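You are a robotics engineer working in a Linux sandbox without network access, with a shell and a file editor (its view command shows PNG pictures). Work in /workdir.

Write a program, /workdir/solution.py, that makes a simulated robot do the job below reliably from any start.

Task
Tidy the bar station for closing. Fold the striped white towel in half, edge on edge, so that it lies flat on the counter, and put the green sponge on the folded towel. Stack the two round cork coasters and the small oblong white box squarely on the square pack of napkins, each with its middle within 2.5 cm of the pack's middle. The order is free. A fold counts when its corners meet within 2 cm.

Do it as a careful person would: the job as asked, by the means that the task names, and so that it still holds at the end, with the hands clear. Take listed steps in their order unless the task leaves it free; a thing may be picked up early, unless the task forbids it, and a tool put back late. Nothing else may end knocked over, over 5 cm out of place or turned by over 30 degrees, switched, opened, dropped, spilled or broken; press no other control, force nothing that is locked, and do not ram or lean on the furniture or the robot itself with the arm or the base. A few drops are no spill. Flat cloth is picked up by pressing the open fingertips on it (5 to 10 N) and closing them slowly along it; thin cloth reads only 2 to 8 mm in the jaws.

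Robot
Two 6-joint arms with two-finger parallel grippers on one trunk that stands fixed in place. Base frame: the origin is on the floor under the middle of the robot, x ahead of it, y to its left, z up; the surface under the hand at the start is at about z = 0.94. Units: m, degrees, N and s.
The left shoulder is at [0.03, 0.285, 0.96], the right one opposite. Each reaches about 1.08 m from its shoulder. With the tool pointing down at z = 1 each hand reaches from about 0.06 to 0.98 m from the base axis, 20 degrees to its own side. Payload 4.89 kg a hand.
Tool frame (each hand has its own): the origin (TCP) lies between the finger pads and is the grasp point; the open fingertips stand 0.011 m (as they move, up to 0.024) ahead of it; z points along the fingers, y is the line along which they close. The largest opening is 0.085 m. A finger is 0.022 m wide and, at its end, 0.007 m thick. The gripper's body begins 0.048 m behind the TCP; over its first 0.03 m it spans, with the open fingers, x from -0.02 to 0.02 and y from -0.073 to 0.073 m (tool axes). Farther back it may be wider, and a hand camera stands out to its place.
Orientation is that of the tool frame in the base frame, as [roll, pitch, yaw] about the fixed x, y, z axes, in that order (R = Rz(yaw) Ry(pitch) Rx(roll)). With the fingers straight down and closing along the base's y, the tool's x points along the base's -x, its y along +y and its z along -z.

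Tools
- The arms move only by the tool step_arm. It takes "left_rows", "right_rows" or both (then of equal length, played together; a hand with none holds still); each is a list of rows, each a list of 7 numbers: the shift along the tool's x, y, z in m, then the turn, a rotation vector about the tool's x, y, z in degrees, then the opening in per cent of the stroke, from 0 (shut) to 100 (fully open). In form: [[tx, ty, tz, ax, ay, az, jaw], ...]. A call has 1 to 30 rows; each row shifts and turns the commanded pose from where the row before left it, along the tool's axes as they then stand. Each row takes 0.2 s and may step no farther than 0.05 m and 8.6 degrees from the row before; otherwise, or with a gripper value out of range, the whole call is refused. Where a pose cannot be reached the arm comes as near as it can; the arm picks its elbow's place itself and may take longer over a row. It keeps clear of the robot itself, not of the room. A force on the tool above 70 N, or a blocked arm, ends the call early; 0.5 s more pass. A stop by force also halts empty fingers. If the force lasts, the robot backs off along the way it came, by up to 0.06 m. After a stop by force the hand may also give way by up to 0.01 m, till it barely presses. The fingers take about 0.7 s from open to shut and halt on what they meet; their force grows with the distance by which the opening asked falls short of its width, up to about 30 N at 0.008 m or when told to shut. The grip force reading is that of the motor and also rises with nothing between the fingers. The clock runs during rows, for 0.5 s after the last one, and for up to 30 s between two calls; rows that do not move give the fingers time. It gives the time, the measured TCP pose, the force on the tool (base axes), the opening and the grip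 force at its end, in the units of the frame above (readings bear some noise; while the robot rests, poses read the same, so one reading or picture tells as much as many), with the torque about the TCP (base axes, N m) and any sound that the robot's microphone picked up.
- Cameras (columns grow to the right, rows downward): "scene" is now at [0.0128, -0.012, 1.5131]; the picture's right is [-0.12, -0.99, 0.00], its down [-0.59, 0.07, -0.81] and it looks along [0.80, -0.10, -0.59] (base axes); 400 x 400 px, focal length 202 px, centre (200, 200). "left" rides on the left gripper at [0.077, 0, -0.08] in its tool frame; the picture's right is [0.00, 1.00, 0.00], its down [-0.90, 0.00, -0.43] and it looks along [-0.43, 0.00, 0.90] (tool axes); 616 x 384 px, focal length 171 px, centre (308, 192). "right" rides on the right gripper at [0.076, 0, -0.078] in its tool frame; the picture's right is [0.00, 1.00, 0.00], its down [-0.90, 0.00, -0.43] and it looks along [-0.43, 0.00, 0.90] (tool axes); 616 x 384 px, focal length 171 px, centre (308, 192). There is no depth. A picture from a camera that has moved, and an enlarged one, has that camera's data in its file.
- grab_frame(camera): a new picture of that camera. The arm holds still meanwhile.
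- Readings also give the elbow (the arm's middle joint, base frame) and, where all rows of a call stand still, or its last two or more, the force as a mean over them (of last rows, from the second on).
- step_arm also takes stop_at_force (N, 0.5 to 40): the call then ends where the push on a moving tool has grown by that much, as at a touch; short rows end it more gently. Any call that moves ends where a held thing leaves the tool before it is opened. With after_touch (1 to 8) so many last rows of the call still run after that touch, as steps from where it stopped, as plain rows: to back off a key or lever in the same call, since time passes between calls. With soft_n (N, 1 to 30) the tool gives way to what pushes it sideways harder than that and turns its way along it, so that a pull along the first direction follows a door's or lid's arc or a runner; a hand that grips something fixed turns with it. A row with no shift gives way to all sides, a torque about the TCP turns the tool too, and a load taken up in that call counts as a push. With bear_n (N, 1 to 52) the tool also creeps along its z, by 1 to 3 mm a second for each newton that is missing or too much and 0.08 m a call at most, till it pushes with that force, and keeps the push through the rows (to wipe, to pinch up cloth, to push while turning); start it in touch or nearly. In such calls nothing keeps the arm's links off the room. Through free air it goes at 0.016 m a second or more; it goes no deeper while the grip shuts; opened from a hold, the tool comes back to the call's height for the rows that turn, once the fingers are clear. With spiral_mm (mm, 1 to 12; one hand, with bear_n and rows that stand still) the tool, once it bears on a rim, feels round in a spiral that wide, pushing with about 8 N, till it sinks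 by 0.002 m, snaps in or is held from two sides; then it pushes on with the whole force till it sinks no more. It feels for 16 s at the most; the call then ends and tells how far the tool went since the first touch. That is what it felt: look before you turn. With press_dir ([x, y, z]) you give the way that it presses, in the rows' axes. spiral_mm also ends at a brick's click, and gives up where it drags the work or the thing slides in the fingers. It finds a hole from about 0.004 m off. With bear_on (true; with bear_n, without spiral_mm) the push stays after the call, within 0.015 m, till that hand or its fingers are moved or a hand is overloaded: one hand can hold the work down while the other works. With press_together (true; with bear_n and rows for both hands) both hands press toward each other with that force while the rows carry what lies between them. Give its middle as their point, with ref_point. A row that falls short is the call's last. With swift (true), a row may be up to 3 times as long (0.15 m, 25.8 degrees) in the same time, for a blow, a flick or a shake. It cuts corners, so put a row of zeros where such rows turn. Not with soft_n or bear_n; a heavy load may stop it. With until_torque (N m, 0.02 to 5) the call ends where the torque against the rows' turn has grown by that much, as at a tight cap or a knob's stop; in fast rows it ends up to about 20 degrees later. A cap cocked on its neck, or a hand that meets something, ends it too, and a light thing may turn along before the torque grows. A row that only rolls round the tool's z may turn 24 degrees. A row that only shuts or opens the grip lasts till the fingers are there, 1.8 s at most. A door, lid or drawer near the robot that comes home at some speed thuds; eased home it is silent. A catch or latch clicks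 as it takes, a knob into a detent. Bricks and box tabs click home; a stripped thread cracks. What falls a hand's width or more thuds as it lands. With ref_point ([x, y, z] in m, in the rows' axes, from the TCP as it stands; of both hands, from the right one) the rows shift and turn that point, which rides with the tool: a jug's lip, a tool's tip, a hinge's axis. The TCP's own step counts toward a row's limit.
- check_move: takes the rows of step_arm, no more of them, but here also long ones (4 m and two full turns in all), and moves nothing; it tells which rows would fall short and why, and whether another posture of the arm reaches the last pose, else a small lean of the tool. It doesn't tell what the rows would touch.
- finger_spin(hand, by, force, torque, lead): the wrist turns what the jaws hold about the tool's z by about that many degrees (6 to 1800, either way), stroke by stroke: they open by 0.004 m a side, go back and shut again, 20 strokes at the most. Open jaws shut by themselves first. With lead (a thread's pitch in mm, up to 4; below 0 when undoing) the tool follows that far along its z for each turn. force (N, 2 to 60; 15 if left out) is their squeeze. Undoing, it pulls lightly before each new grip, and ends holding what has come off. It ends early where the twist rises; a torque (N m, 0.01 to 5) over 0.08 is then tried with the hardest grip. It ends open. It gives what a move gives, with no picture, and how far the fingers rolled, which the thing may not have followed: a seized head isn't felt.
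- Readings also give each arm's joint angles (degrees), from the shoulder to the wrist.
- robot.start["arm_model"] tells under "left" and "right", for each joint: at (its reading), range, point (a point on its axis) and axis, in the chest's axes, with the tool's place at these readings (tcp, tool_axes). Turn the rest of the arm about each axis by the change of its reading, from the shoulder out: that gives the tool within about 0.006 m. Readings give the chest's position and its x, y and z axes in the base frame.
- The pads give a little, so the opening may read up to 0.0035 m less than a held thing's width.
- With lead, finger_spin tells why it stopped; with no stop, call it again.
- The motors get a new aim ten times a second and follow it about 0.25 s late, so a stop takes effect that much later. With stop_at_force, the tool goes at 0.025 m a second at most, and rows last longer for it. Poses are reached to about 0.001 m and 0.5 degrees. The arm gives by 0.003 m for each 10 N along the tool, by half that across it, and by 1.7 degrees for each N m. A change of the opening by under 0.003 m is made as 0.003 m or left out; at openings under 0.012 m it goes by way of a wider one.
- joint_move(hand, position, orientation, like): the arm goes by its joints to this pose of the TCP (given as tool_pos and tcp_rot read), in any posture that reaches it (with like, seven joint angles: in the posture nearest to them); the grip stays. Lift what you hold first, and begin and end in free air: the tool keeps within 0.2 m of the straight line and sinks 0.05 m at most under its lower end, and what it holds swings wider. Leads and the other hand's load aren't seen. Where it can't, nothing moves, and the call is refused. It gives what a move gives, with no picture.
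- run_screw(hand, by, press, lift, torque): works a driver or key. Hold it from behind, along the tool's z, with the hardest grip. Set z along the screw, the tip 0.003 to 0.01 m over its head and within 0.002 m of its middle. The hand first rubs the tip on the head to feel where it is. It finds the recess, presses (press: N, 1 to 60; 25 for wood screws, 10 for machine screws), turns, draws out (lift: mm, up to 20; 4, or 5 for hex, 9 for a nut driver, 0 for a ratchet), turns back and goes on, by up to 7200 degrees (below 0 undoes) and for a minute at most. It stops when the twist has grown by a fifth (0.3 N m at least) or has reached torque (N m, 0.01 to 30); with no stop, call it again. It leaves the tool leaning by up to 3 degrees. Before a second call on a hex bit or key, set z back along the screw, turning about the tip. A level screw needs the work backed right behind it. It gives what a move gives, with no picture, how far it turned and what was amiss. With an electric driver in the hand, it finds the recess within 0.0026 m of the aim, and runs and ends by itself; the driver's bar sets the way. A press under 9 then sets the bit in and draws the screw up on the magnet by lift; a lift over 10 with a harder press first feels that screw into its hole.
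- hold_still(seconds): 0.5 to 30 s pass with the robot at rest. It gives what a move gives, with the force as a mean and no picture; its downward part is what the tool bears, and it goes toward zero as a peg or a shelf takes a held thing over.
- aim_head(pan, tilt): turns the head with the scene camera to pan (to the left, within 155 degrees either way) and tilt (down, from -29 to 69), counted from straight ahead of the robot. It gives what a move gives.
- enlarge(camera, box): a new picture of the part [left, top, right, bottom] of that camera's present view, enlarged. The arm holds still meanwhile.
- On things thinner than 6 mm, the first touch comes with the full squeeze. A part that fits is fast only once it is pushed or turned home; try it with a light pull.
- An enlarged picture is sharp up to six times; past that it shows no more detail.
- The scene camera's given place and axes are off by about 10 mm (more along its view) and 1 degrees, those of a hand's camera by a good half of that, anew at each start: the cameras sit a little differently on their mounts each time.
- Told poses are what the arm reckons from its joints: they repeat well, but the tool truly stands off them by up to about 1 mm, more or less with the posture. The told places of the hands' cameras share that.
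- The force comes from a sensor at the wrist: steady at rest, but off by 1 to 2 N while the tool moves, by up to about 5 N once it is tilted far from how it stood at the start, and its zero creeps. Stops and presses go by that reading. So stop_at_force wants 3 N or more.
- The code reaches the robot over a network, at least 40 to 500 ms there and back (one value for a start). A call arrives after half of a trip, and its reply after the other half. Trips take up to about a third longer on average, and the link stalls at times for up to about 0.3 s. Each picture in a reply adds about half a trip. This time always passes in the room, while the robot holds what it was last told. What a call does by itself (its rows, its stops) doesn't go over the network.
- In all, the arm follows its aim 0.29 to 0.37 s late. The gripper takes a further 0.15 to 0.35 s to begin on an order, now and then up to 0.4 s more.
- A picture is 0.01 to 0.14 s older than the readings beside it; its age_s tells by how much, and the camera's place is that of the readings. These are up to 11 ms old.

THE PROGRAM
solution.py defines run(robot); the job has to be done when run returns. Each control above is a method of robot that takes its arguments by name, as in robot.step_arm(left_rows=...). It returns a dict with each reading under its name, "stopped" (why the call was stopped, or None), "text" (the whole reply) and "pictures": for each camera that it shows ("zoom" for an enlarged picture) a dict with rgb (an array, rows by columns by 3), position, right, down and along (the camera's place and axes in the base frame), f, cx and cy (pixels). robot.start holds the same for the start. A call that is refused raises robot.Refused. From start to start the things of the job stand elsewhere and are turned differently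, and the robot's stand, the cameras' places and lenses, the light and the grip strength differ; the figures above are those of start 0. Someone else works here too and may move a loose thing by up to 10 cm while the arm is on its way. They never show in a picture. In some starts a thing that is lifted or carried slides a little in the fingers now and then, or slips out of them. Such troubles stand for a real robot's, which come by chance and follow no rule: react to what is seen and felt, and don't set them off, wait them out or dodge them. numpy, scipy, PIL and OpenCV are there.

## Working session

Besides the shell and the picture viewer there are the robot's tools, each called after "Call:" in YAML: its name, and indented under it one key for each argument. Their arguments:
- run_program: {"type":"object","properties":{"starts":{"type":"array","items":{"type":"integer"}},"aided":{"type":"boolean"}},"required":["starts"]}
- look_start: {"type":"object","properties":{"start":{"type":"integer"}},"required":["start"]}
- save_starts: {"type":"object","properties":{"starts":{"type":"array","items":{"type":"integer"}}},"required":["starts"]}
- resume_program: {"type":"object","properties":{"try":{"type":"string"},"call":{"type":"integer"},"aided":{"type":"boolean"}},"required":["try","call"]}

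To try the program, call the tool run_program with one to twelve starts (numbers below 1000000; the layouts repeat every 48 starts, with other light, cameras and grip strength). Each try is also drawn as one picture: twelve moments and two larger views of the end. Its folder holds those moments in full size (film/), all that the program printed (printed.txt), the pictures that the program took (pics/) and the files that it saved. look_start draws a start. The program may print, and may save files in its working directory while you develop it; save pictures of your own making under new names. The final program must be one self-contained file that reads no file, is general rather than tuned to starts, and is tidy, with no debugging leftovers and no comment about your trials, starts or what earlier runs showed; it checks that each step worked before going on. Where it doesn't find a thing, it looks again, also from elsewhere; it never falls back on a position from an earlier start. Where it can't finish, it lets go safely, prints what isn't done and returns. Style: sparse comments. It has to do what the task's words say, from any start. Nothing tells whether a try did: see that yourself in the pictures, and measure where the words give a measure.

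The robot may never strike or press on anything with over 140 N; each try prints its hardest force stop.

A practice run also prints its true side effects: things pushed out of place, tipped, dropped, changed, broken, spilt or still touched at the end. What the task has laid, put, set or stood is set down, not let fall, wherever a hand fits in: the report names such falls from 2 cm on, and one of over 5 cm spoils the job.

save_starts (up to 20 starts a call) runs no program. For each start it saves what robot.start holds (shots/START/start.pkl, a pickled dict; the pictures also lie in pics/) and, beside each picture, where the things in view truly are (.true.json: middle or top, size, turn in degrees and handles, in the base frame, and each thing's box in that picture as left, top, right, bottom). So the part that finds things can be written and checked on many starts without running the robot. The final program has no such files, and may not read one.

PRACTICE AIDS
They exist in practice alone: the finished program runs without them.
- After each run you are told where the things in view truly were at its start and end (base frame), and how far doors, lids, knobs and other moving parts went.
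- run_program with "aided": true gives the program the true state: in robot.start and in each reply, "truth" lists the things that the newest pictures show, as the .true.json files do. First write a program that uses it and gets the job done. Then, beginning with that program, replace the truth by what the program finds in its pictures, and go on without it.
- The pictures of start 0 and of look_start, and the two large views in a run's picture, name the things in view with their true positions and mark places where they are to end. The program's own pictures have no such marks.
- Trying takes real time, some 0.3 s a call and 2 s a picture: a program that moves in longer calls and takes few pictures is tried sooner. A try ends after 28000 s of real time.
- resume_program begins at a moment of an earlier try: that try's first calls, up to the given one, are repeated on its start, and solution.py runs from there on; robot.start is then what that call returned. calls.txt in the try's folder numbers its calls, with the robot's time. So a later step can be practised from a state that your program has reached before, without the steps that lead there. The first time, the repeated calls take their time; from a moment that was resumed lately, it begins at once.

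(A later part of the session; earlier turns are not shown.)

```bash
cd /workdir/dev; ls; cat build.sh; wc -l p*.py; cat p1_core.py p2_vision.py
```

```text
a.txt
ana10.py
ana9.py
base.py
build.sh
cal0.pkl
cal10.pkl
cal16.pkl
cal23.pkl
cal25.pkl
cal3.pkl
cal30.pkl
cal33.pkl
cal36.pkl
cal46.pkl
cal5.pkl
cal8.pkl
dbg.py
e1.py
e2.py
e3.py
e4.py
e5.py
e6.py
ed.py
flat.py
flat2.py
foldstat.py
holds.pkl
inj.py
inj2.py
kin.py
lib.py
mont.py
old
others.py
others2.py
p1_core.py
p1_old.txt
p2_old.txt
p2_vision.py
p3_plan.py
p4_rig.py
p5_job.py
rep.py
stack.pkl
stop1.py
t1.py
t10.py
t11.py
t12.py
t13.py
t14.py
t15.py
t16.py
t17.py
t18.py
t19.py
t2.py
t20.py
t21.py
t22.py
t23.py
t24.py
t25.py
t26.py
t27.py
t28.py
t29.py
t3.py
t4.py
t5.py
t6.py
t7.py
t8.py
t9.py
towelcases.pkl
truth.py
tw_a.pkl
tw_b.pkl
x1.py
x10.py
x2.py
x3.py
x4.py
x5.py
x6.py
x7.py
x8.py
x9.py
x_base.py
#!/bin/bash
cd /workdir/dev; cat p1_core.py p2_vision.py p3_plan.py p4_rig.py p5_job.py "$@" > ../solution.py; python3 -m py_compile ../solution.py && wc -l ../solution.py
  227 p1_core.py
  291 p2_vision.py
  328 p3_plan.py
  133 p4_rig.py
  494 p5_job.py
 1473 total
"""Close the bar station: fold the towel, put the sponge on it, stack coasters and box on the napkins."""
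import heapq
import itertools
from contextlib import suppress
from dataclasses import dataclass, replace

import cv2
import numpy as np
from scipy import ndimage, optimize
from scipy.spatial.transform import Rotation

HANDS = ("left", "right")
SIDE = {"left": 1, "right": -1}
OTHER = {"left": "right", "right": "left"}
UP = np.array([0.0, 0.0, 1.0])
COUNTER = 0.94
STROKE = 0.085
SIZE = {"coaster": (0.1, 0.1, 0.006), "pack": (0.085, 0.085, 0.04), "box": (0.1, 0.06, 0.03), "sponge": (0.09, 0.06, 0.031)}


class Trouble(Exception):
    """A step did not go as planned."""


# ---------------------------------------------------------------- geometry

def norm(v):
    return float(np.sqrt(np.dot(v, v)))


def unit(v):
    return np.asarray(v, float) / max(norm(v), 1e-9)


def heading(deg):
    return np.array([np.cos(np.radians(deg)), np.sin(np.radians(deg))])


def bearing(v):
    return float(np.degrees(np.arctan2(v[1], v[0])))


def wrap(deg, period=360):
    return (deg + period / 2) % period - period / 2


def at(xy, z=0.0):
    return np.array([xy[0], xy[1], z], float)


def spin(deg):
    c, s = heading(deg)
    return np.array([[c, -s], [s, c]])


def rotation(vector_deg):
    return cv2.Rodrigues(np.radians(np.asarray(vector_deg, float)))[0]


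def rotation_vector(R):
    return Rotation.from_matrix(R).as_rotvec(degrees=True)


def attitude(yaw, lean=(0.0, 0.0)):
    """Fingers down with the camera behind the bearing `yaw`, then the tips leant along the vector `lean`."""
    c, s = heading(yaw)
    return rotation([lean[1], -lean[0], 0]) @ np.array([[-c, -s, 0], [-s, c, 0], [0, 0, -1]])


def yaw_and_lean(R):
    lean = unit(R[:2, 2]) * np.degrees(np.arccos(np.clip(-R[2, 2], -1, 1)))
    return bearing(rotation([-lean[1], lean[0], 0]) @ -R[:, 0]), lean


def tip_length(jaw):
    return float(np.interp(jaw, [0, 25, 50, 75, 100], [0.0237, 0.0242, 0.0221, 0.0182, 0.011]))


def cuboid(xs, ys, zs):
    return np.array(list(itertools.product(xs, ys, zs)))


def finger_edges(jaw, depths=(0,)):
    """Points on the fingers' edges in the tool frame, at these depths behind the tips."""
    half, tip = STROKE * jaw / 200, tip_length(jaw)
    return np.array([(x, side * y, tip - d) for d in depths for x in (-0.011, 0.011) for side in (-1, 1)
                     for y in (half, half + 0.005 + 0.1 * d)])


def gripper_parts(jaw):
    """Convex parts of the gripper in its tool frame, each given by its corners."""
    half, tip = STROKE * jaw / 200, tip_length(jaw)
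    parts = [cuboid((-0.03, 0.03), (-0.04, 0.04), (-0.056, -0.075))]
    for s in (-1, 1):
        knuckle = cuboid((-0.016, 0.016), (s * half, s * (half + 0.025)), (tip - 0.045,))
        parts.append(np.vstack([cuboid((-0.011, 0.011), (s * half, s * (half + 0.007)), (tip,)), knuckle]))
        parts.append(np.vstack([knuckle, cuboid((-0.02, 0.02), (s * 0.01, s * (0.063 + half / 4)), (-0.06, -0.078))]))
    return parts


@dataclass
class Pose:
    p: np.ndarray
    R: np.ndarray
    jaw: float = 100.0

    def shifted(self, shift):
        return replace(self, p=self.p + shift)

    def back(self, distance):
        return self.shifted(-distance * self.R[:, 2])

    def place(self, local):
        return self.p + local @ self.R.T

    @property
    def lowest(self):
        return self.place(finger_edges(self.jaw))[:, 2].min()


@dataclass
class Thing:
    kind: str
    xy: np.ndarray
    yaw: float = 0.0
    foot: float = COUNTER
    size: tuple = None

    def __post_init__(self):
        self.size = self.size or SIZE[self.kind]
        self.top = self.foot + self.size[2]
        self.half = np.array(self.size[:2]) / 2
        self.radius = self.half[0] if self.kind == "coaster" else norm(self.half)

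    def outside(self, points):
        """Distance of points from the footprint, below zero within it."""
        local = (np.asarray(points)[..., :2] - self.xy) @ spin(self.yaw)
        if self.kind == "coaster":
            return np.linalg.norm(local, axis=-1) - self.radius
        over = np.abs(local) - self.half
        return np.linalg.norm(np.maximum(over, 0), axis=-1) + np.minimum(over.max(axis=-1), 0)

    def outline(self, count=12):
        """Points along the edge and their outward normals."""
        if self.kind == "coaster":
            normals = heading(np.arange(4 * count) * 90 / count).T
            return self.xy + normals * self.radius, normals
        normals = np.repeat([(1.0, 0), (0, 1), (-1, 0), (0, -1)], count, axis=0)
        points = self.half * (normals + np.abs(normals[:, ::-1]) * np.tile(np.linspace(-0.85, 0.85, count), 4)[:, None])
        return self.xy + points @ spin(self.yaw).T, normals @ spin(self.yaw).T


def carried(hold, thing, goal):
    """The poses that the hands of a hold take when they have brought the thing to the goal."""
    turn = rotation(UP * (goal.yaw - thing.yaw))
    return {hand: Pose(at(goal.xy, goal.foot) + turn @ (pose.p - at(thing.xy, thing.foot)), turn @ pose.R, pose.jaw)
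            for hand, pose in hold.items()}


def borne(hold, thing, now):
    """Where the thing is when the hands that took it in `hold` stand as in `now`."""
    turn = bearing(sum(now[hand].R @ hold[hand].R[0] for hand in hold))
    before, after = (np.mean([pose.p for pose in poses.values()], axis=0) for poses in (hold, now))
    place = after + rotation(UP * turn) @ (at(thing.xy, thing.foot) - before)
    return replace(thing, xy=place[:2], yaw=thing.yaw + turn, foot=place[2])


def shifted(hold, shift):
    return {hand: pose.shifted(shift) for hand, pose in hold.items()}


def backed(hold, distance):
    """The hold drawn back along its mean tool axis."""
    return shifted(hold, -distance * unit(sum(pose.R[:, 2] for pose in hold.values())))


def with_jaw(hold, jaw):
    return {hand: replace(pose, jaw=jaw) for hand, pose in hold.items()}


def above(hold):
    """From here the open hands see the place of the hold and go down to it."""
    return with_jaw(shifted(backed(hold, 0.05), 0.075 * UP), 100)


def alike(a, b):
    return a.keys() == b.keys() and all(norm(a[h].p - b[h].p) < 0.03 and norm(rotation_vector(a[h].R.T @ b[h].R)) < 13 for h in a)


class Arm:
    """Closed-form model of one arm with its elbow up."""

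    def __init__(self, start, hand):
        model = start["arm_model"][hand]
        points, axes = np.array(model["point"]), np.array(model["axis"])
        self.side = SIDE[hand]
        self.base = points[0] + start["chest position"]
        self.upper, self.fore = (norm(np.cross(points[b] - points[a], axes[1])) for a, b in ((1, 3), (3, 4)))
        self.offset = abs((points[6] - points[0]) @ axes[1])
        self.neck = abs((points[6] - points[5]) @ axes[5])
        self.tool = abs((model["tcp"] - points[5]) @ axes[6])

    def solve(self, pose):
        """Reach to spare, angle of the last joint, and the chain of links from the gripper to the elbow."""
        R = pose.R
        wrist = pose.p - self.tool * R[:, 2]
        d = wrist - self.base
        azimuth = np.arctan2(d[1], d[0]) + self.side * np.arcsin(min(1, self.offset / norm(d[:2])))
        out = np.array([np.cos(azimuth), np.sin(azimuth), 0])
        neck = unit(out * -R[2, 2] + UP * (R[:, 2] @ out))
        second = wrist - self.neck * neck
        first = second + self.side * self.offset * np.array([-out[1], out[0], 0])
        u, v = (first - self.base) @ out, first[2] - self.base[2]
        span = np.hypot(u, v)
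        rise = np.arctan2(v, u) + np.arccos(min(1, (self.upper ** 2 + span ** 2 - self.fore ** 2) / (2 * self.upper * span)))
        elbow = self.base + self.upper * (np.cos(rise) * out + np.sin(rise) * UP)
        roll = np.degrees(np.arctan2(-R[:, 1] @ neck, -R[:, 0] @ neck))
        return self.upper + self.fore - span, roll, (pose.p - 0.09 * R[:, 2], wrist, second, first, elbow)

    def spheres(self, pose):
        """Centres and radii of balls that cover the camera and the arm from the gripper's body to the elbow."""
        chain = self.solve(pose)[2]
        centres = [a + (b - a) * k / n for a, b, n in zip(chain, chain[1:], (5, 2, 3, 8)) for k in range(n)]
        return np.array([pose.place(np.array([0.075, 0, -0.09]))] + centres), np.repeat([0.028, 0.042, 0.05, 0.055], [1, 5, 2, 11])

    def outward(self, xy):
        return unit(np.asarray(xy)[:2] - self.base[:2])


# ---------------------------------------------------------------- vision

class Grid:
    """A raster over the counter whose first index runs along x."""

    def __init__(self, low, high, step):
        self.low, self.step = np.array(low, float), step
        self.xy = np.stack(np.meshgrid(*(np.arange(a, b, step) for a, b in zip(low, high)), indexing="ij"), axis=-1)

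    def index(self, points):
        return (np.asarray(points)[..., :2] - self.low) / self.step

    def read(self, raster, points):
        i = np.rint(self.index(points)).astype(int)
        return raster[np.clip(i[..., 0], 0, raster.shape[0] - 1), np.clip(i[..., 1], 0, raster.shape[1] - 1)]


AREA = Grid((0.27, -0.66), (1.26, 0.66), 0.003)


class Camera:
    """What is learnt about a hand camera: its mounting error and its colour cast."""

    def __init__(self):
        self.error, self.tint = np.zeros(6), np.ones(3, np.float32)

    def balance(self, views):
        """Take the commonest colour of the counter as neutral."""
        rgb = np.vstack([image[valid] for image, valid in (view.flat(AREA, COUNTER) for view in views)])
        grey = rgb.mean(axis=1)
        plain = (grey > np.median(grey)) & (rgb.max(axis=1) < 240) & (np.ptp(rgb, axis=1) < 0.3 * grey)
        colours = rgb[plain] / grey[plain, None]
        tint = np.median(colours, axis=0)
        for _ in range(8):
            tint = np.average(colours, axis=0, weights=np.exp(-(((colours - tint) / 0.03) ** 2).sum(axis=1)))
        self.tint = self.tint * tint.astype(np.float32)


class View:
    """One picture of a hand camera."""

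    def __init__(self, picture, camera):
        self.camera, self.rgb = camera, picture["rgb"].astype(np.float32)
        self.told = np.array(picture["position"]), np.array([picture[k] for k in ("right", "down", "along")])
        self.focal, self.centre = picture["f"], np.array([picture["cx"], picture["cy"]]) - 0.5
        self.clear = np.pad(np.ones(np.subtract(self.rgb.shape[:2], 4), np.uint8), 2)

    def pose(self, error=None):
        error = self.camera.error if error is None else error
        return self.told[0] + error[:3] @ self.told[1], rotation(error[3:]) @ self.told[1]

    def project(self, points):
        position, axes = self.pose()
        local = (points - position) @ axes.T
        return self.centre + self.focal * local[..., :2] / np.maximum(local[..., 2:], 1e-3), local[..., 2]

    def on_plane(self, pixel, z, error=None):
        position, axes = self.pose(error)
        ray = np.append((pixel - self.centre) / self.focal, 1) @ axes
        return (position + ray * (z - position[2]) / ray[2])[:2]

    def blur(self, points):
        """How much of the counter one pixel covers there."""
        position, axes = self.pose()
        d = points - position
        depth = np.maximum(d @ axes[2], 1e-3)
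        return np.sqrt(depth ** 3 / np.abs(d[..., 2])) / self.focal + 4e-4 * (np.linalg.norm(d, axis=-1) / d[..., 2]) ** 2

    def hide_hull(self, corners):
        pixels = np.clip(self.project(corners)[0], -3000, 3000).astype(np.int32)
        hull = cv2.convexHull(pixels)
        cv2.fillConvexPoly(self.clear, hull, 0)
        cv2.polylines(self.clear, [hull], True, 0, 9 if self.camera.error.any() else 17)

    def hide_thing(self, thing):
        self.hide_hull(np.array([at(xy, z) for xy in thing.outline()[0] for z in (thing.foot, thing.top)]))

    def hide_balls(self, centres, radii):
        position, axes = self.pose()
        height, width = self.clear.shape
        pixels = np.dstack(np.meshgrid(np.arange(1.5, width, 4), np.arange(1.5, height, 4)))
        rays = np.dstack([(pixels - self.centre) / self.focal, np.ones(pixels.shape[:2])]) @ axes
        rays /= np.linalg.norm(rays, axis=-1, keepdims=True)
        tangent = np.sqrt(np.maximum(((centres - position) ** 2).sum(axis=1) - (radii + 0.012) ** 2, 0))
        free = (rays @ (centres - position).T <= tangent).all(axis=-1)
        self.clear &= cv2.resize(free.astype(np.uint8), (width, height), interpolation=cv2.INTER_NEAREST)

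    def flat(self, grid, z):
        """The picture as seen from above on the plane z, and where it is valid."""
        points = np.dstack([grid.xy, np.full(grid.xy.shape[:2], z)])
        pixels, depth = self.project(points)
        pixels = np.clip(pixels, -10, 3000).astype(np.float32)
        d = self.pose()[0] - points
        valid = (cv2.remap(self.clear, pixels, None, cv2.INTER_NEAREST) > 0) & (depth > 0.02)
        valid &= d[..., 2] > 0.4 * np.linalg.norm(d, axis=-1)
        return cv2.remap(self.rgb, pixels, None, cv2.INTER_LINEAR, borderMode=cv2.BORDER_REPLICATE) / self.camera.tint, valid


def likeness(kind, rgb):
    """How much each pixel's colour is that of the kind of thing, from 0 to about 1."""
    r, g, b = np.moveaxis(rgb, -1, 0)
    total = r + g + b + 30
    if kind == "coaster":
        return np.clip((r - b) / total / 0.14, 0, 1) * np.clip((g / (r + 1) - 0.58) / 0.1, 0, 1) * np.clip(total / 250, 0, 1)
    if kind == "sponge":
        return np.clip((g - np.maximum(r, b)) / total / 0.11, 0, 1)
    return np.minimum(np.minimum(r, g), b) / 200


def warmth(rgb):
    """Near 1 on the towel's warm white, low on steel, glare, dark things and strong colours."""
    r, g, b = np.moveaxis(cv2.GaussianBlur(rgb, (0, 0), 1), -1, 0)
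    return np.clip(((r + g) / 2 - b) / (0.07 * g + 1), 0, g / 180) * (np.ptp([r, g, b], axis=0) < 0.2 * g)


def mosaic(views, z, feature, rank=0.3, grid=AREA, ceiling=256):
    """A low quantile of the feature over the views: glare moves from view to view and drops out."""
    layers = []
    for view in views:
        rgb, valid = view.flat(grid, z)
        layers.append(np.where(valid & ((rgb * view.camera.tint).max(axis=2) < ceiling), feature(rgb), np.inf))
    layers = np.sort(layers, axis=0)
    count = np.isfinite(layers).sum(axis=0)
    picked = np.take_along_axis(layers, (rank * np.maximum(count - 1, 0) + 0.5).astype(int)[None], axis=0)[0]
    return np.where(count > 0, picked, 0).astype(np.float32), count


def turns(kind):
    return {"coaster": [0], "pack": range(0, 90, 10)}.get(kind, range(0, 180, 10))


def candidates(views, kind, foot, allowed):
    """Places where a patch of the thing's shape and colour stands out, best first."""
    image, count = mosaic(views, foot + SIZE[kind][2], lambda rgb: likeness(kind, rgb))
    image = cv2.GaussianBlur(image, (0, 0), 1)
    near = Grid((-0.081, -0.081), (0.082, 0.082), AREA.step).xy
    scores = []
    for yaw in turns(kind):
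        outside = Thing(kind, np.zeros(2), yaw).outside(near)
        inner, ring = (outside < -0.003) & (outside > -0.016), (outside > 0.003) & (outside < 0.018)
        sectors = np.rint(np.degrees(np.arctan2(near[..., 1], near[..., 0])) / 90 - yaw / 90) % 4
        steps = [cv2.filter2D(image, -1, (inner & q) / (inner & q).sum() - (ring & q) / (ring & q).sum())
                 for q in (sectors == k for k in range(4))]
        scores.append(np.mean(steps, axis=0) + np.min(steps, axis=0))
    best, which = np.max(scores, axis=0), np.argmax(scores, axis=0)
    best[(count == 0) | ~allowed] = 0
    peaks = np.argwhere((best == ndimage.maximum_filter(best, 13)) & (best > 0.12))
    peaks = sorted(map(tuple, peaks), key=lambda i: -best[i])[:5]
    return [Thing(kind, AREA.xy[i], turns(kind)[which[i]], foot) for i in peaks]


def fit(view, thing, reach):
    """Fit the thing's outline in one view; gives the fitted thing and how well its edges show, or None."""
    white = thing.kind not in ("coaster", "sponge")
    camera = view.pose()[0]
    margin = 1.5 * thing.radius + reach + 0.05
    grid = Grid(thing.xy - margin, thing.xy + margin, 0.001)
    rgb, valid = view.flat(grid, thing.top)
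    if not grid.read(ndimage.maximum_filter(valid[::4, ::4], 25).repeat(4, 0).repeat(4, 1), thing.xy):
        return None
    image = cv2.GaussianBlur(likeness(thing.kind, rgb), (0, 0), 1.2)
    span = int(reach / grid.step)
    shifts = np.moveaxis(np.mgrid[-span:span + 1, -span:span + 1], 0, -1)[:, :, None] * grid.step
    tries = [0] if thing.kind == "coaster" else np.arange(-3, 4) * (4 if reach > 0.008 else 1.5)
    scores = []
    for turn in tries:
        points, normals = replace(thing, yaw=thing.yaw + turn).outline()
        if not white:
            facing = ((camera[:2] - points) * normals).sum(axis=1) > 0
            points[facing] += (camera[:2] - points[facing]) * (thing.top - thing.foot) / (camera[2] - thing.foot)
        inner, outer = (points + shifts + side * 0.002 * normals for side in (-1, 1))
        seen = grid.read(valid, inner) & grid.read(valid, outer)
        step = grid.read(image, inner) - grid.read(image, outer)
        edge = np.abs(step) / (np.abs(step) + 0.15) * np.where(step > 0, 1, 0.6 * white)
        if white:
            deep = grid.read(image, points + shifts - 0.005 * normals)
            uneven = np.abs(deep - np.median(deep, axis=-1, keepdims=True))
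            edge = edge - 0.7 * uneven / (uneven + 0.4)
        share = seen.mean(axis=-1)
        scores.append(np.where(share >= 0.6 + 0.1 * white, (edge * seen).mean(axis=-1) / np.maximum(share, 0.01), -1))
    scores = np.array(scores)
    k, i, j = np.unravel_index(scores.argmax(), scores.shape)
    if scores[k, i, j] < 0 or scores[k, max(i - 1, 0):i + 2, max(j - 1, 0):j + 2].min() == -1:
        return None
    weight = np.maximum(scores - 0.95 * scores[k, i, j], 0)
    k_mean, i_mean, j_mean = ndimage.center_of_mass(weight)
    moved = replace(thing, xy=thing.xy + (np.array([i_mean, j_mean]) - span) * grid.step,
                    yaw=thing.yaw + np.interp(k_mean, range(len(tries)), tries))
    return moved, float(scores[k, i, j])


def refine(views, thing, reach):
    """Agree the thing's place among the views; gives it, its support and the single fits."""
    fits = [(view, *found) for view in views if (found := fit(view, thing, reach))]
    if not fits:
        return thing, 0.0, []
    xy, yaw = np.array([f[1].xy for f in fits]), np.array([f[1].yaw for f in fits])
    score = np.array([f[2] for f in fits]) + 1e-6
    sharp = np.array([1 / (f[0].blur(at(thing.xy, thing.top)) + 0.001) for f in fits])
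    weight = score ** 3 * sharp ** 2
    agree = 1 / (1 + (np.linalg.norm(xy[:, None] - xy, axis=-1) / (0.6 * reach)) ** 4)
    weight *= agree[np.argmax(agree @ weight)]
    thing = replace(thing, xy=np.average(xy, axis=0, weights=weight), yaw=np.average(yaw, weights=weight))
    return thing, float(np.average(score, weights=sharp * (0.1 + score))), fits


def wall_support(views, block):
    """How well the edges of a covered block's walls show where it is believed to stand; 0.55 if none is in view."""
    corners = block.xy + block.half * [(1, 1), (-1, 1), (-1, -1), (1, -1)] @ spin(block.yaw).T
    shifts = cuboid((-0.003, 0, 0.003), (-0.003, 0, 0.003), (0,))[:, None]
    evidence, count = np.full(len(shifts), 5.5), 10
    for view, (a, b) in itertools.product(views, zip(corners, np.roll(corners, -1, axis=0))):
        if (view.pose()[0][:2] - a) @ spin(-90) @ unit(b - a) < 0.015:
            continue
        image = np.log(cv2.GaussianBlur(view.rgb.mean(axis=2), (0, 0), 0.8) + 12)
        for start, end, n in [(at(a, block.foot), at(b, block.foot), 16)] + [(at(c, block.foot), at(c, block.top), 8) for c in (a, b)]:
            pixels = view.project(np.linspace(start, end, n + 2)[1:-1] + shifts)[0].astype(np.float32)
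            normal = np.float32(1.5 * spin(90) @ unit(pixels[0, -1] - pixels[0, 0]))
            step = np.subtract(*(cv2.remap(image, pixels + side * normal, None, cv2.INTER_LINEAR) for side in (1, -1)))
            seen = cv2.remap(view.clear, pixels, None, cv2.INTER_NEAREST)
            evidence, count = evidence + (seen * step ** 2 / (step ** 2 + 0.015)).sum(axis=1), count + seen.sum(axis=1)
    return (evidence / count).max()


def disc(radius, grid):
    return cv2.getStructuringElement(cv2.MORPH_ELLIPSE, (2 * round(radius / grid.step) + 1,) * 2)


def cloth_outline(views, others, expected=None):
    """Edge points of the brightest warm white patch of the towel's length, or None. What no view shows is taken as expected."""
    grid = Grid(AREA.low, AREA.xy[-1, -1], 0.002)
    image, count = mosaic(views, COUNTER + 0.002, warmth, 0.5, grid, 246)
    for thing in others:
        image[thing.outside(grid.xy) < 0.002] = 0
    level = max(0.5, 1.07 * cv2.blur(image, disc(0.07, grid).shape).max())
    if expected:
        image[(count == 0) & (expected.outside(grid.xy) < 0)] = level
    mask = cv2.morphologyEx((image > 0.57 * level).astype(np.uint8), cv2.MORPH_OPEN, disc(0.0015, grid))
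    mask = cv2.morphologyEx(mask, cv2.MORPH_CLOSE, disc(0.008, grid))
    mask = ndimage.binary_fill_holes(mask).astype(np.uint8)
    core = cv2.morphologyEx(mask, cv2.MORPH_OPEN, disc(0.04, grid))
    patches, number = ndimage.label(mask & cv2.dilate(core, disc(0.022, grid)))
    for patch in sorted((patches == k + 1 for k in range(number)), key=lambda patch: -image[patch].mean()):
        outline = grid.xy[patch & ~ndimage.binary_erosion(patch)]
        if 0.24 < max(cv2.minAreaRect(outline.astype(np.float32))[1]) < 0.4:
            return outline
    return None


def quadrangle(points):
    """The four corners of an outline, in order round it."""
    turn = spin(cv2.minAreaRect(points.astype(np.float32))[2])
    corners = []
    for signs in ((1, 1), (-1, 1), (-1, -1), (1, -1)):
        local = points @ turn * signs
        near = local[np.linalg.norm(local - local[local.sum(axis=1).argmax()], axis=1) < 0.025]
        corners.append(turn @ (np.quantile(near, 0.75, axis=0) * signs))
    return np.array(corners)


def clutter_map(views, things):
    """Where something other than the job's things stands: dense edges or strong colour in most views."""
    def busy(rgb):
        grey = rgb.mean(axis=2) + 25
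        edges = cv2.morphologyEx(np.log(grey), cv2.MORPH_GRADIENT, np.ones((3, 3)))
        return edges + np.maximum(np.ptp(rgb, axis=2) / grey - 0.15, 0)

    free = np.min([thing.outside(AREA.xy) for thing in things], axis=0) > 0.01
    mask = (mosaic(views, COUNTER + 0.015, busy, 0.2)[0] > 0.19) & free
    mask = ndimage.binary_fill_holes(cv2.morphologyEx(mask.astype(np.uint8), cv2.MORPH_CLOSE, disc(0.009, AREA))) & free
    core = cv2.morphologyEx(mask.astype(np.uint8), cv2.MORPH_OPEN, disc(0.027, AREA))
    return mask & (cv2.dilate(core, disc(0.009, AREA)) > 0)


def calibrate(marks, cameras):
    """Set the cameras' mounting errors so that all views agree on the marks, each a thing with its fits."""
    sights = [(k, view, view.project(at(found.xy, found.top))[0], found.top, score ** 2 / view.blur(at(found.xy, found.top)))
              for k, (_, fits) in enumerate(marks) for view, found, score in fits if score > 0.3]
    spread = np.tile([0.004, 0.004, 0.004, 0.5, 0.5, 0.5], 2)

    def misfit(x):
        errors, places = dict(zip(cameras, (x[:12] * spread).reshape(2, 6))), x[12:].reshape(-1, 2) / 100
        return np.concatenate([x[:12]] + [3 * weight * (view.on_plane(pixel, z, errors[view.camera]) - places[k])
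                                          for k, view, pixel, z, weight in sights])

    x = np.concatenate([np.concatenate([c.error for c in cameras]) / spread] + [thing.xy * 100 for thing, _ in marks])
    x = optimize.least_squares(misfit, x, loss="soft_l1", max_nfev=25).x
    for camera, error in zip(cameras, (x[:12] * spread).reshape(2, 6)):
        camera.error = error
```

```bash
cd /workdir/dev; cat p3_plan.py p4_rig.py
```

```text
# ---------------------------------------------------------------- planning

FAIR, DEAR = 4.0, 8.0
PUSH_GAP = 0.006
PINCH_JAW, PINCH_INSET, PINCH_BIAS = 44, 0.023, 0.0015
# The hanging towel's way down, as (draw toward the robot, height of the fingertips).
LAY = ((0, 0.145), (0.005, 0.135), (0.08, 0.105), (0.13, 0.06), (0.165, 0.012))
TIP = np.array([0, 0, tip_length(0)])
SHUT_FINGERS = finger_edges(0, np.arange(0, 0.045, 0.001))


def standing(R, jaw, anchor, xy, z):
    """The pose that has the tool point `anchor` over xy and its lowest fingertip at z."""
    return Pose(at(xy - (R @ anchor)[:2], z - (finger_edges(jaw) @ R[2]).min()), R, jaw)


def beside(thing, R, way, foot_gap):
    """Shut fingers that just meet the thing's side when they move along `way` toward its middle."""
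    height = SHUT_FINGERS @ R[2]
    points = SHUT_FINGERS[height < height.min() + thing.top - thing.foot - foot_gap]
    ahead = points @ R[:2].T @ way
    lead = np.average(points, axis=0, weights=np.maximum(ahead - ahead.max() + 0.002, 0))
    ray = thing.xy - np.arange(0.02, 0.07, 0.0005)[:, None] * way
    rim = ray[np.abs(thing.outside(ray)).argmin()]
    return standing(R, 0, lead, rim - way * (ahead.max() - lead @ R[:2].T @ way), thing.foot + foot_gap)


def rim_holds(coaster):
    """Ways to clamp a coaster between the shut fingers of both hands, each with its cost."""
    for axis, lean in itertools.product(range(30, 151, 10), (0, 8, 15, 21, 26, 31, 36, 41)):
        line = heading(axis)
        hold = {}
        for hand in HANDS:
            way = -SIDE[hand] * line
            hold[hand] = beside(coaster, rotation(at(-lean * line)) @ attitude(bearing(way), 2.5 * way), way, 0.0005)
        yield lean / 80 + ((axis - 90) / 60) ** 2, hold


def side_holds(thing):
    """Ways to grip a block across its width with one hand, each with its cost."""
    jaw = 100 * (thing.size[1] - (0.015 if thing.kind == "sponge" else 0)) / STROKE
    anchor = np.array([0, 0, tip_length(jaw) - 0.01])
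    for hand, flip, skew, lean, offset in itertools.product(HANDS, (0, 180), (0, 9, -9, 18, -18),
                                                            (0, 12, -12, 22, -22, 30, -30, 37, -37, 43, -43, 48, -48),
                                                            (0, 0.012, 0.022)):
        line = heading(thing.yaw + skew)
        xy = thing.xy - np.copysign(offset, lean) * heading(thing.yaw)
        pose = standing(attitude(thing.yaw + skew + flip, lean * line), jaw, anchor, xy, thing.foot + 0.005)
        yield (lean / 60) ** 2 + (skew / 22) ** 2 + (offset / 0.03) ** 2 + abs(lean) / 200, {hand: pose}


def aligned(thing, hold):
    """The block as it lies once the jaws have squared it."""
    yaw = yaw_and_lean(next(iter(hold.values())).R)[0]
    return replace(thing, yaw=thing.yaw + wrap(yaw - thing.yaw, 180))


def loosened(hold, gap=0.009):
    """The hold as it stands before it takes the thing."""
    if len(hold) == 1:
        return with_jaw(hold, 100)
    line = unit(at(hold["left"].p - hold["right"].p))
    return {hand: pose.shifted(SIDE[hand] * gap * line) for hand, pose in hold.items()}


def swept(corners, shift):
    """Points on the edge of a quadrangle at some stages of a shift."""
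    rim = np.vstack([np.linspace(a, b, 30) for a, b in zip(corners, np.roll(corners, 1, axis=0))])
    return rim + np.linspace(0, 1, 8)[:, None, None] * shift


class Scene:
    """What stands on the counter, and plans that keep within reach and clear of it."""

    def __init__(self, arms, things, clutter):
        self.arms, self.things, self.barred = arms, things, []
        self.room = (ndimage.distance_transform_edt(~clutter) - ndimage.distance_transform_edt(clutter)) * AREA.step
        rims = np.rint(AREA.index(np.vstack([thing.outline()[0] for thing in things.values()]))).astype(np.int32)
        known = cv2.fillConvexPoly(np.zeros(clutter.shape, np.uint8), cv2.convexHull(rims[:, ::-1].copy()), 1)
        self.inside = (ndimage.distance_transform_edt(known) - ndimage.distance_transform_edt(1 - known)) * AREA.step

    def others(self, *names):
        return [thing for name, thing in self.things.items() if name not in names]

    def obstacles(self, name, thing):
        """The other things, but for those on which the thing lies."""
        return [other for other in self.others(name) if other.top > thing.foot + 0.002 or other.outside(thing.xy) > 0]

    def cost(self, hold, others):
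        """How awkward the poses are: infinite out of reach or in a collision, high close to clutter."""
        total = 2.5 * sum(alike(hold, failed) for failed in self.barred)
        for hand, pose in hold.items():
            slack, roll, (*_, elbow) = self.arms[hand].solve(pose)
            if slack < 0.005 or abs(roll) > 171 or self.arms[hand].solve(pose.back(0.03))[0] < 0.002:
                return np.inf
            total += 0.4 * np.exp(-slack / 0.015) + 0.3 * (roll / 170) ** 2
            total += 100 * max(min(0.33 - SIDE[hand] * elbow[1], -0.03 - elbow[0]), 0)
        balls = [self.arms[hand].spheres(pose) for hand, pose in hold.items()]
        gaps = []
        if len(balls) == 2:
            (a, ra), (b, rb) = balls
            gaps.append((np.linalg.norm(a[:, None] - b, axis=-1) - ra[:, None] - rb).min())
        for pose, (centres, radii) in zip(hold.values(), balls):
            gaps.append((centres[:, 2] - radii).min() - COUNTER)
            skin = pose.place(np.vstack([finger_edges(pose.jaw, (0, 0.01, 0.02)), *gripper_parts(pose.jaw)]))
            points, size = np.vstack([skin, centres]), np.concatenate([np.zeros(len(skin)), radii])
            gaps += [(np.maximum(thing.outside(points), points[:, 2] - thing.top) - size).min() for thing in others]
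            clutter = (np.maximum(AREA.read(self.room, points), points[:, 2] - COUNTER - 0.045) - size).min()
            total += np.logaddexp(0, (0.006 - clutter) / 0.003) / 2
            # Clutter may be tall, so the arm keeps over the part of the counter that the job takes up.
            astray = np.minimum(-AREA.read(self.inside, centres), 0.2 - 3 * AREA.read(self.room, centres))
            total += 70 * max(astray.max() - 0.05, 0) ** 2
        return np.inf if min(gaps) < 0.002 else total + np.exp(-np.array(gaps) / 0.004).sum()

    def carrier(self, name, goals, base=(), thing=None):
        """A function that gives, for a place of the thing, the cheapest (cost, hold, goal) to bring it to a goal."""
        thing = thing or self.things[name]
        others = self.obstacles(name, thing)
        holds = sorted((rim_holds if thing.kind == "coaster" else side_holds)(thing), key=lambda option: option[0])
        beyond, endings = self.others(name, *base), {}

        def ending(hold):
            gripped = thing if thing.kind == "coaster" else aligned(thing, hold)
            options = [(np.inf, None)]
            for price, goal in goals:
                turn = self.turn(hold, gripped, goal)
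                price += (turn / 150) ** 2
                if price < min(option[0] for option in options):
                    goal = replace(goal, yaw=gripped.yaw + turn)
                    options.append((price + self.cost(loosened(carried(hold, gripped, goal)), beyond), goal))
            return min(options, key=lambda option: option[0])

        def plan(xy, limit=DEAR):
            best = limit, None, None
            for k, (price, hold) in enumerate(holds):
                if price >= best[0]:
                    break
                if price + endings.get(k, (0,))[0] >= best[0]:
                    continue
                there = shifted(hold, at(xy - thing.xy))
                price += self.cost(loosened(there), others)
                if price < best[0] and np.isfinite(self.cost(there, ())):
                    if k not in endings:
                        endings[k] = ending(hold)
                    if price + endings[k][0] < best[0]:
                        best = price + endings[k][0], there, endings[k][1]
            return best if best[1] else None

        return plan

    def turn(self, hold, thing, goal):
        """The turn from the thing's yaw to the goal's that stays within the range of the last joint."""
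        turn = wrap(goal.yaw - thing.yaw)
        if len(hold) == 2:
            return turn
        (hand, pose), = hold.items()
        roll = self.arms[hand].solve(carried(hold, thing, goal)[hand])[1] - self.arms[hand].solve(pose)[1]
        return roll + wrap(turn - roll)

    def clearance(self, points, others):
        """Free distance round points on the counter."""
        return np.min([AREA.read(self.room, points)] + [thing.outside(points) for thing in others], axis=0)

    def spots(self, name):
        """Free places on the known counter, nearest to the middle of the reach first."""
        points = AREA.xy[::10, ::10].reshape(-1, 2)
        free = np.minimum(self.clearance(points, self.others(name)), AREA.read(self.inside, points) + 0.03)
        keep = free > self.things[name].radius + 0.01
        return points[keep][np.argsort(np.linalg.norm(points[keep] - (0.72, 0), axis=1) - 3 * np.minimum(free[keep], 0.1))]

    def pusher(self, name, xy, way, length):
        """The cheapest (cost, hold) that pushes the thing from xy along `way`."""
        thing, others, best = replace(self.things[name], xy=xy), self.others(name), (DEAR, None)
        for lean, aside, hand in itertools.product((0, 15, 25, 33, 39, 44, 48), (0, 25, -25, 45, -45), HANDS):
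            arm, price = self.arms[hand], (lean / 50) ** 2 + (aside / 100) ** 2
            slant = lean * spin(aside) @ arm.outward(xy)
            probe = standing(attitude(0, slant), 0, TIP, xy - 0.04 * way, COUNTER)
            if price >= best[0] or (aside and not lean) or arm.solve(probe)[0] < 0:
                continue
            for quarter in (90, 270, 0, 180):
                hold = {hand: beside(thing, attitude(bearing(way) + quarter, slant), way, 0.001 if thing.kind == "coaster" else 0.006)}
                worst = price + 0.1 * (quarter % 180 == 0)
                for distance in (-PUSH_GAP, length):
                    worst += self.cost(shifted(hold, at(distance * way)), others) / 2 if worst < best[0] else 0
                if worst < best[0] and arm.spheres(hold[hand])[0][0, 2] > thing.top + 0.03:
                    best = worst, hold
        return best

    def push_plan(self, name, plan):
        """The first of the cheapest pushes after which `plan` finds a way: (hold, way, length), or None."""
        thing, others = self.things[name], self.others(name)
        near = sorted(self.spots(name), key=lambda xy: norm(xy - thing.xy))
        havens = np.array(list(itertools.islice((xy for xy in near if plan(xy, FAIR / 2)), 6)))
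        queue, seen, ticket = [], set(), itertools.count()

        def add(spent, xy, first, move=None):
            rest = 45 * np.linalg.norm(havens - xy, axis=1).min()
            heapq.heappush(queue, (spent + rest, next(ticket), spent, xy, first, move))

        if len(havens):
            add(0, thing.xy, None)
        while queue and len(seen) < 60:
            *_, spent, xy, first, move = heapq.heappop(queue)
            cell = tuple(np.rint(xy / 0.015))
            if cell in seen:
                continue
            if move:
                price, hold = self.pusher(name, *move)
                if hold:
                    add(spent + price, xy, first or (hold, *move[1:]))
                continue
            seen.add(cell)
            if first and plan(xy, FAIR):
                return first
            for way, length in itertools.product(heading(np.arange(0, 360, 15)).T, (0.035, 0.06, 0.09)):
                track = xy + np.linspace(0, length, 6)[:, None] * way
                free = self.clearance(track, others) - thing.half[0], AREA.read(self.inside, track) - thing.half[1] + 0.025
                if all(f.min() >= min(0.008, f[0] - 0.003) for f in free):
                    add(spent + 1, track[-1], first, (xy, way, length))
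        return None

    def relay(self, name, goals, base):
        """A carry to a free place from which the thing can be brought to a goal: (cost, hold, goal), or None."""
        thing = self.things[name]
        if not self.carrier(name, [(0, thing)], base)(thing.xy):
            return None
        for xy, yaw in itertools.product(self.spots(name)[:24:4], (0, 30, -30, 90)):
            halt = replace(thing, xy=xy, yaw=yaw, foot=COUNTER)
            if self.carrier(name, goals, base, halt)(xy, FAIR):
                if found := self.carrier(name, [(0, halt), (0, replace(halt, yaw=yaw + 180))])(thing.xy):
                    return found
        return None

    def raised(self, hold, thing, others):
        """The hold lifted just so far that the hands and the thing in them pass over what stands near."""
        balls = [self.arms[hand].spheres(pose) for hand, pose in hold.items()]
        rim = thing.outline(3)[0]
        points = np.vstack([np.column_stack([rim, np.full(len(rim), thing.foot)])]
                           + [pose.place(np.vstack(gripper_parts(pose.jaw))) for pose in hold.values()]
                           + [centres - UP * radii[:, None] for centres, radii in balls])
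        ridges = [(other.top + 0.013, other.outside(points)) for other in others]
        ridges.append((COUNTER + 0.05, AREA.read(self.room, points)))
        lift = max((top - 0.5 * np.maximum(distance - 0.03, 0) - points[:, 2]).max() for top, distance in ridges)
        return shifted(hold, UP * max(lift, COUNTER + 0.024 - thing.foot))

    def middle_line(self, corners):
        """The places of the two pinches on the towel's line of folding, and the direction across that line."""
        spans = [(a + b - c - d) / 2 for a, b, c, d in (np.roll(corners, k, axis=0) for k in (0, 1))]
        depth, width = sorted(spans, key=lambda span: abs(unit(span)[1]))
        line = unit(unit(width) * np.sign(width[1]) + 4 * spin(90) @ unit(depth) * np.sign(depth[0]))
        across, reach = spin(-90) @ line, norm(width) / 2 - PINCH_INSET
        return {hand: corners.mean(axis=0) + SIDE[hand] * reach * line + PINCH_BIAS * across for hand in HANDS}, across

    def strain(self, corners):
        """How far the towel's middle lies beyond the easy reach of upright fingers."""
        poses = {hand: standing(attitude(0), 0, TIP, xy, COUNTER) for hand, xy in self.middle_line(corners)[0].items()}
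        return max(0.03 - min(self.arms[hand].solve(pose)[0] for hand, pose in poses.items()), 0)

    def pulls(self, corners, others):
        """The shifts that ease the strain and keep the towel clear of the others, best first."""
        across, now = self.middle_line(corners)[1], self.strain(corners)
        inward = -np.sign(corners[:, 1].mean()) * spin(90) @ across
        shifts = [aside * inward - back * across for back in np.arange(0, 0.2, 0.01) for aside in np.arange(0, 0.15, 0.01)]
        scored = [(self.strain(corners + shift) + 0.05 * norm(shift), shift) for shift in shifts if now > 0.012]
        for strain, shift in sorted(scored, key=lambda option: option[0]):
            if strain > now - 0.012:
                break
            free = self.clearance(swept(corners, shift), others).min(axis=1)
            if free.min() >= min(0.01, free[0]):
                yield shift

    def hindrance(self, corners):
        """A loose thing that keeps the towel from being drawn within reach, and goals for it out of the way, or None."""
        free, best = (next(self.pulls(corners, others), np.zeros(2)) for others in (self.others("towel"), [self.things["pack"]]))
        if self.strain(corners + free) < max(self.strain(corners + best) + 0.006, 0.018):
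            return None
        track = swept(corners, best).reshape(-1, 2)
        name = min((name for name in self.things if name not in ("towel", "pack")), key=lambda n: self.things[n].outside(track).min())
        thing = self.things[name]
        spots = [xy for xy in self.spots(name) if np.linalg.norm(track - xy, axis=1).min() > thing.radius + 0.03]
        return name, [(2 * norm(xy - thing.xy), replace(thing, xy=xy)) for xy in spots[:12]]

    def pull_plan(self, corners):
        """A drag by the near hem that brings the towel's middle within easy reach: (hold, shift), or None."""
        across = self.middle_line(corners)[1]
        line, others = spin(90) @ across, self.others("towel")
        hem = sorted(sorted(corners, key=lambda xy: xy @ across)[:2], key=lambda xy: -xy @ line)
        for shift in self.pulls(corners, others):
            hold = {}
            for hand, corner in zip(HANDS, hem):
                xy, yaw = corner + 0.03 * across - SIDE[hand] * 0.04 * line, bearing(-SIDE[hand] * line)
                poses = [standing(attitude(yaw, lean * self.arms[hand].outward(xy)), 0, TIP, xy, COUNTER) for lean in range(0, 40, 5)]
                hold[hand] = next((pose for pose in poses if self.arms[hand].solve(pose)[0] > 0.012), poses[-1])
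            if self.cost(hold, others) + self.cost(shifted(hold, at(shift)), others) < DEAR:
                return hold, shift
        return None

    def pinch_plan(self, corners):
        """Poses that pinch the towel at both ends of its middle line, as upright as the reach allows."""
        places, across = self.middle_line(corners)
        hold = {}
        for hand, xy in places.items():
            options = []
            for skew, lean in itertools.product(range(0, 61, 10), range(0, 41, 5)):
                yaw = bearing(across) - SIDE[hand] * (90 - skew)
                pose = standing(attitude(yaw, lean * heading(yaw)), PINCH_JAW + 0.25 * lean, TIP, xy, COUNTER)
                options.append((skew / 40 + lean / 40 + self.cost({hand: pose}, self.others("towel")), pose))
            hold[hand] = min(options, key=lambda option: option[0])[1]
        if not np.isfinite(self.cost(hold, self.others("towel"))):
            raise Trouble("the towel is out of reach")
        return hold

    def lay_plan(self, corners):
        """The holds by which the pinched towel is raised till it hangs double and is drawn down toward the robot."""
        places, across = self.middle_line(corners)
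        options = []
        for lean, ahead in itertools.product((22, 29, 36, 12), (0.07, 0.035, 0, -0.03)):
            way = [{hand: standing(attitude(bearing(across) - SIDE[hand] * 90, lean * across), 0, TIP,
                                   xy + (ahead - draw) * across, COUNTER + height) for hand, xy in places.items()}
                   for draw, height in LAY]
            price = abs(lean - 22) / 20 + np.interp(ahead, (-0.03, 0.035, 0.07), (5, 0.2, 0))
            options.append((price + sum(self.cost(way[k], self.others("towel")) for k in (0, -1)), way))
        price, way = min(options, key=lambda option: option[0])
        if not np.isfinite(price):
            raise Trouble("there is no room to lay the towel down")
        return way


# ---------------------------------------------------------------- motion

AIRY = COUNTER + 0.135


class Rig:
    """The robot, moved by poses in the base frame. A hold is a dict of poses by hand."""

    def __init__(self, robot):
        self.robot, self.state = robot, robot.start
        self.arms = {hand: Arm(robot.start, hand) for hand in HANDS}
        self.cameras = {hand: Camera() for hand in HANDS}
        self.jaw = dict.fromkeys(HANDS, 100.0)

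    def pose(self, hand):
        R = Rotation.from_euler("xyz", self.state[hand + "_tcp_rot"], degrees=True).as_matrix()
        return Pose(np.array(self.state[hand + "_tool_pos"]), R, self.jaw[hand])

    def now(self, hands=HANDS):
        return {hand: self.pose(hand) for hand in hands}

    def width(self, hand):
        return self.state[hand + "_grip_width"]

    def clamp_force(self):
        """The mean push on the two tools toward their cameras' side."""
        return np.mean([self.pose(hand).R[:, 0] @ self.state[hand + "_force"] for hand in HANDS])

    def within(self, hold):
        """The hold, drawn toward the robot as far as the reach demands."""
        for hand in list(hold) * 4:
            lack = 0.004 - self.arms[hand].solve(hold[hand])[0]
            if lack > 0:
                hold = shifted(hold, -at(lack * self.arms[hand].outward(hold[hand].p)))
        return hold

    def between(self, hand, a, b):
        """A function for the poses from a to b, and the angle turned; the last joint never passes its stop."""
        (yaw, lean), (yaw_b, lean_b) = yaw_and_lean(a.R), yaw_and_lean(b.R)
        roll = self.arms[hand].solve(b)[1] - self.arms[hand].solve(a)[1]
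        turn = roll + wrap(yaw_b - yaw - roll)

        def pose(t):
            return Pose(a.p + t * (b.p - a.p), attitude(yaw + t * turn, lean + t * (lean_b - lean)), a.jaw + t * (b.jaw - a.jaw))

        return pose, abs(turn) + norm(lean_b - lean)

    def path(self, *holds, step=0.036, least=1):
        path, last = [], self.now(holds[0])
        for hold in holds:
            legs = {hand: self.between(hand, last[hand], hold[hand]) for hand in hold}
            count = int(np.ceil(max(least, *(max(norm(hold[h].p - last[h].p) / step, legs[h][1] / 8) for h in hold))))
            path += [{hand: legs[hand][0](k / count) for hand in hold} for k in range(1, count + 1)]
            last = hold
        return path

    def play(self, path, **options):
        """Run through the holds, one a row; gives why the robot stopped early, or None."""
        rows = {}
        for hand in path[0]:
            poses = [self.pose(hand)] + [hold[hand] for hold in path]
            rows[hand] = np.array([[*(a.R.T @ (b.p - a.p)), *rotation_vector(a.R.T @ b.R), np.clip(b.jaw, 0, 100)]
                                   for a, b in zip(poses, poses[1:])]).tolist()
        for k in range(0, len(path), 30):
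            try:
                self.state = self.robot.step_arm(**{hand + "_rows": rows[hand][k:k + 30] for hand in rows}, **options)
            except self.robot.Refused as refusal:
                raise Trouble(f"a move was refused: {refusal}")
            self.jaw.update({hand: rows[hand][k:k + 30][-1][6] for hand in rows})
            if self.state["stopped"]:
                return self.state["stopped"]
        return None

    def miss(self, hold):
        return max(norm(self.pose(hand).p - pose.p) for hand, pose in hold.items())

    def follow(self, path, **options):
        path = [self.within(hold) for hold in path]
        stopped = self.play(path + path[-1:], **options)
        if stopped or self.miss(path[-1]) > 0.012:
            raise Trouble(f"a move fell short: {stopped or 'the pose was not reached'}")

    def move(self, *holds, step=0.036, least=1, **options):
        self.follow(self.path(*holds, step=step, least=least), **options)

    def feel(self, hold, force=4):
        """Go slowly until something is touched; gives the distance left."""
        self.play(self.path(hold, step=0.004), stop_at_force=force)
        return self.miss(hold)

    def touch_down(self, hold, depth):
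        """Lower one hand after the other till it touches; gives the greatest height left above the hold."""
        for hand, pose in hold.items():
            self.feel({hand: pose.shifted(-depth * UP)})
        return max(self.pose(hand).p[2] - pose.p[2] for hand, pose in hold.items())

    def grip(self, hands, jaw, rows=4):
        self.play([with_jaw(self.now(hands), jaw)] * rows)

    def travel(self, hold):
        """Go through free air, above all that stands on the counter; a hand that is not named parks."""
        idle = {hand: self.parked(hand) for hand in HANDS if hand not in hold}
        idle = {hand: pose for hand, pose in idle.items() if self.miss({hand: pose}) > 0.02}
        hold = {hand: self.within({hand: pose})[hand] for hand, pose in {**hold, **idle}.items()}
        stages = [hold]
        if self.miss(hold) > 0.05 or any(self.between(h, self.pose(h), hold[h])[1] > 15 for h in hold):
            stages[:0] = [{hand: pose.shifted(UP * max(0, AIRY - pose.lowest)) for hand, pose in end.items()}
                          for end in (self.now(hold), hold)]
        path = [{hand: self.within({hand: pose})[hand] for hand, pose in stage.items()} for stage in self.path(*stages)]
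        if idle and len(idle) < len(hold) and min(map(self.apart, path)) < 0.03:
            self.travel({**self.now(), **idle})
            return self.travel({hand: pose for hand, pose in hold.items() if hand not in idle})
        self.follow(path)

    def apart(self, hold):
        (a, ra), (b, rb) = (self.arms[hand].spheres(hold[hand]) for hand in HANDS)
        return (np.linalg.norm(a[:, None] - b, axis=-1) - ra[:, None] - rb).min()

    def parked(self, hand):
        return Pose(np.array([0.36, SIDE[hand] * 0.4, 1.2]), attitude(0))

    def view(self, hand, picture):
        """The picture with the hand and the other arm masked out."""
        view = View(picture, self.cameras[hand])
        for part in gripper_parts(min(100, 100 * self.width(hand) / STROKE)):
            view.hide_hull(self.pose(hand).place(part))
        view.hide_balls(*self.arms[OTHER[hand]].spheres(self.pose(OTHER[hand])))
        return view

    def look(self, hands=HANDS):
        return [self.view(hand, self.robot.grab_frame(camera=hand)["pictures"][hand]) for hand in hands]
```

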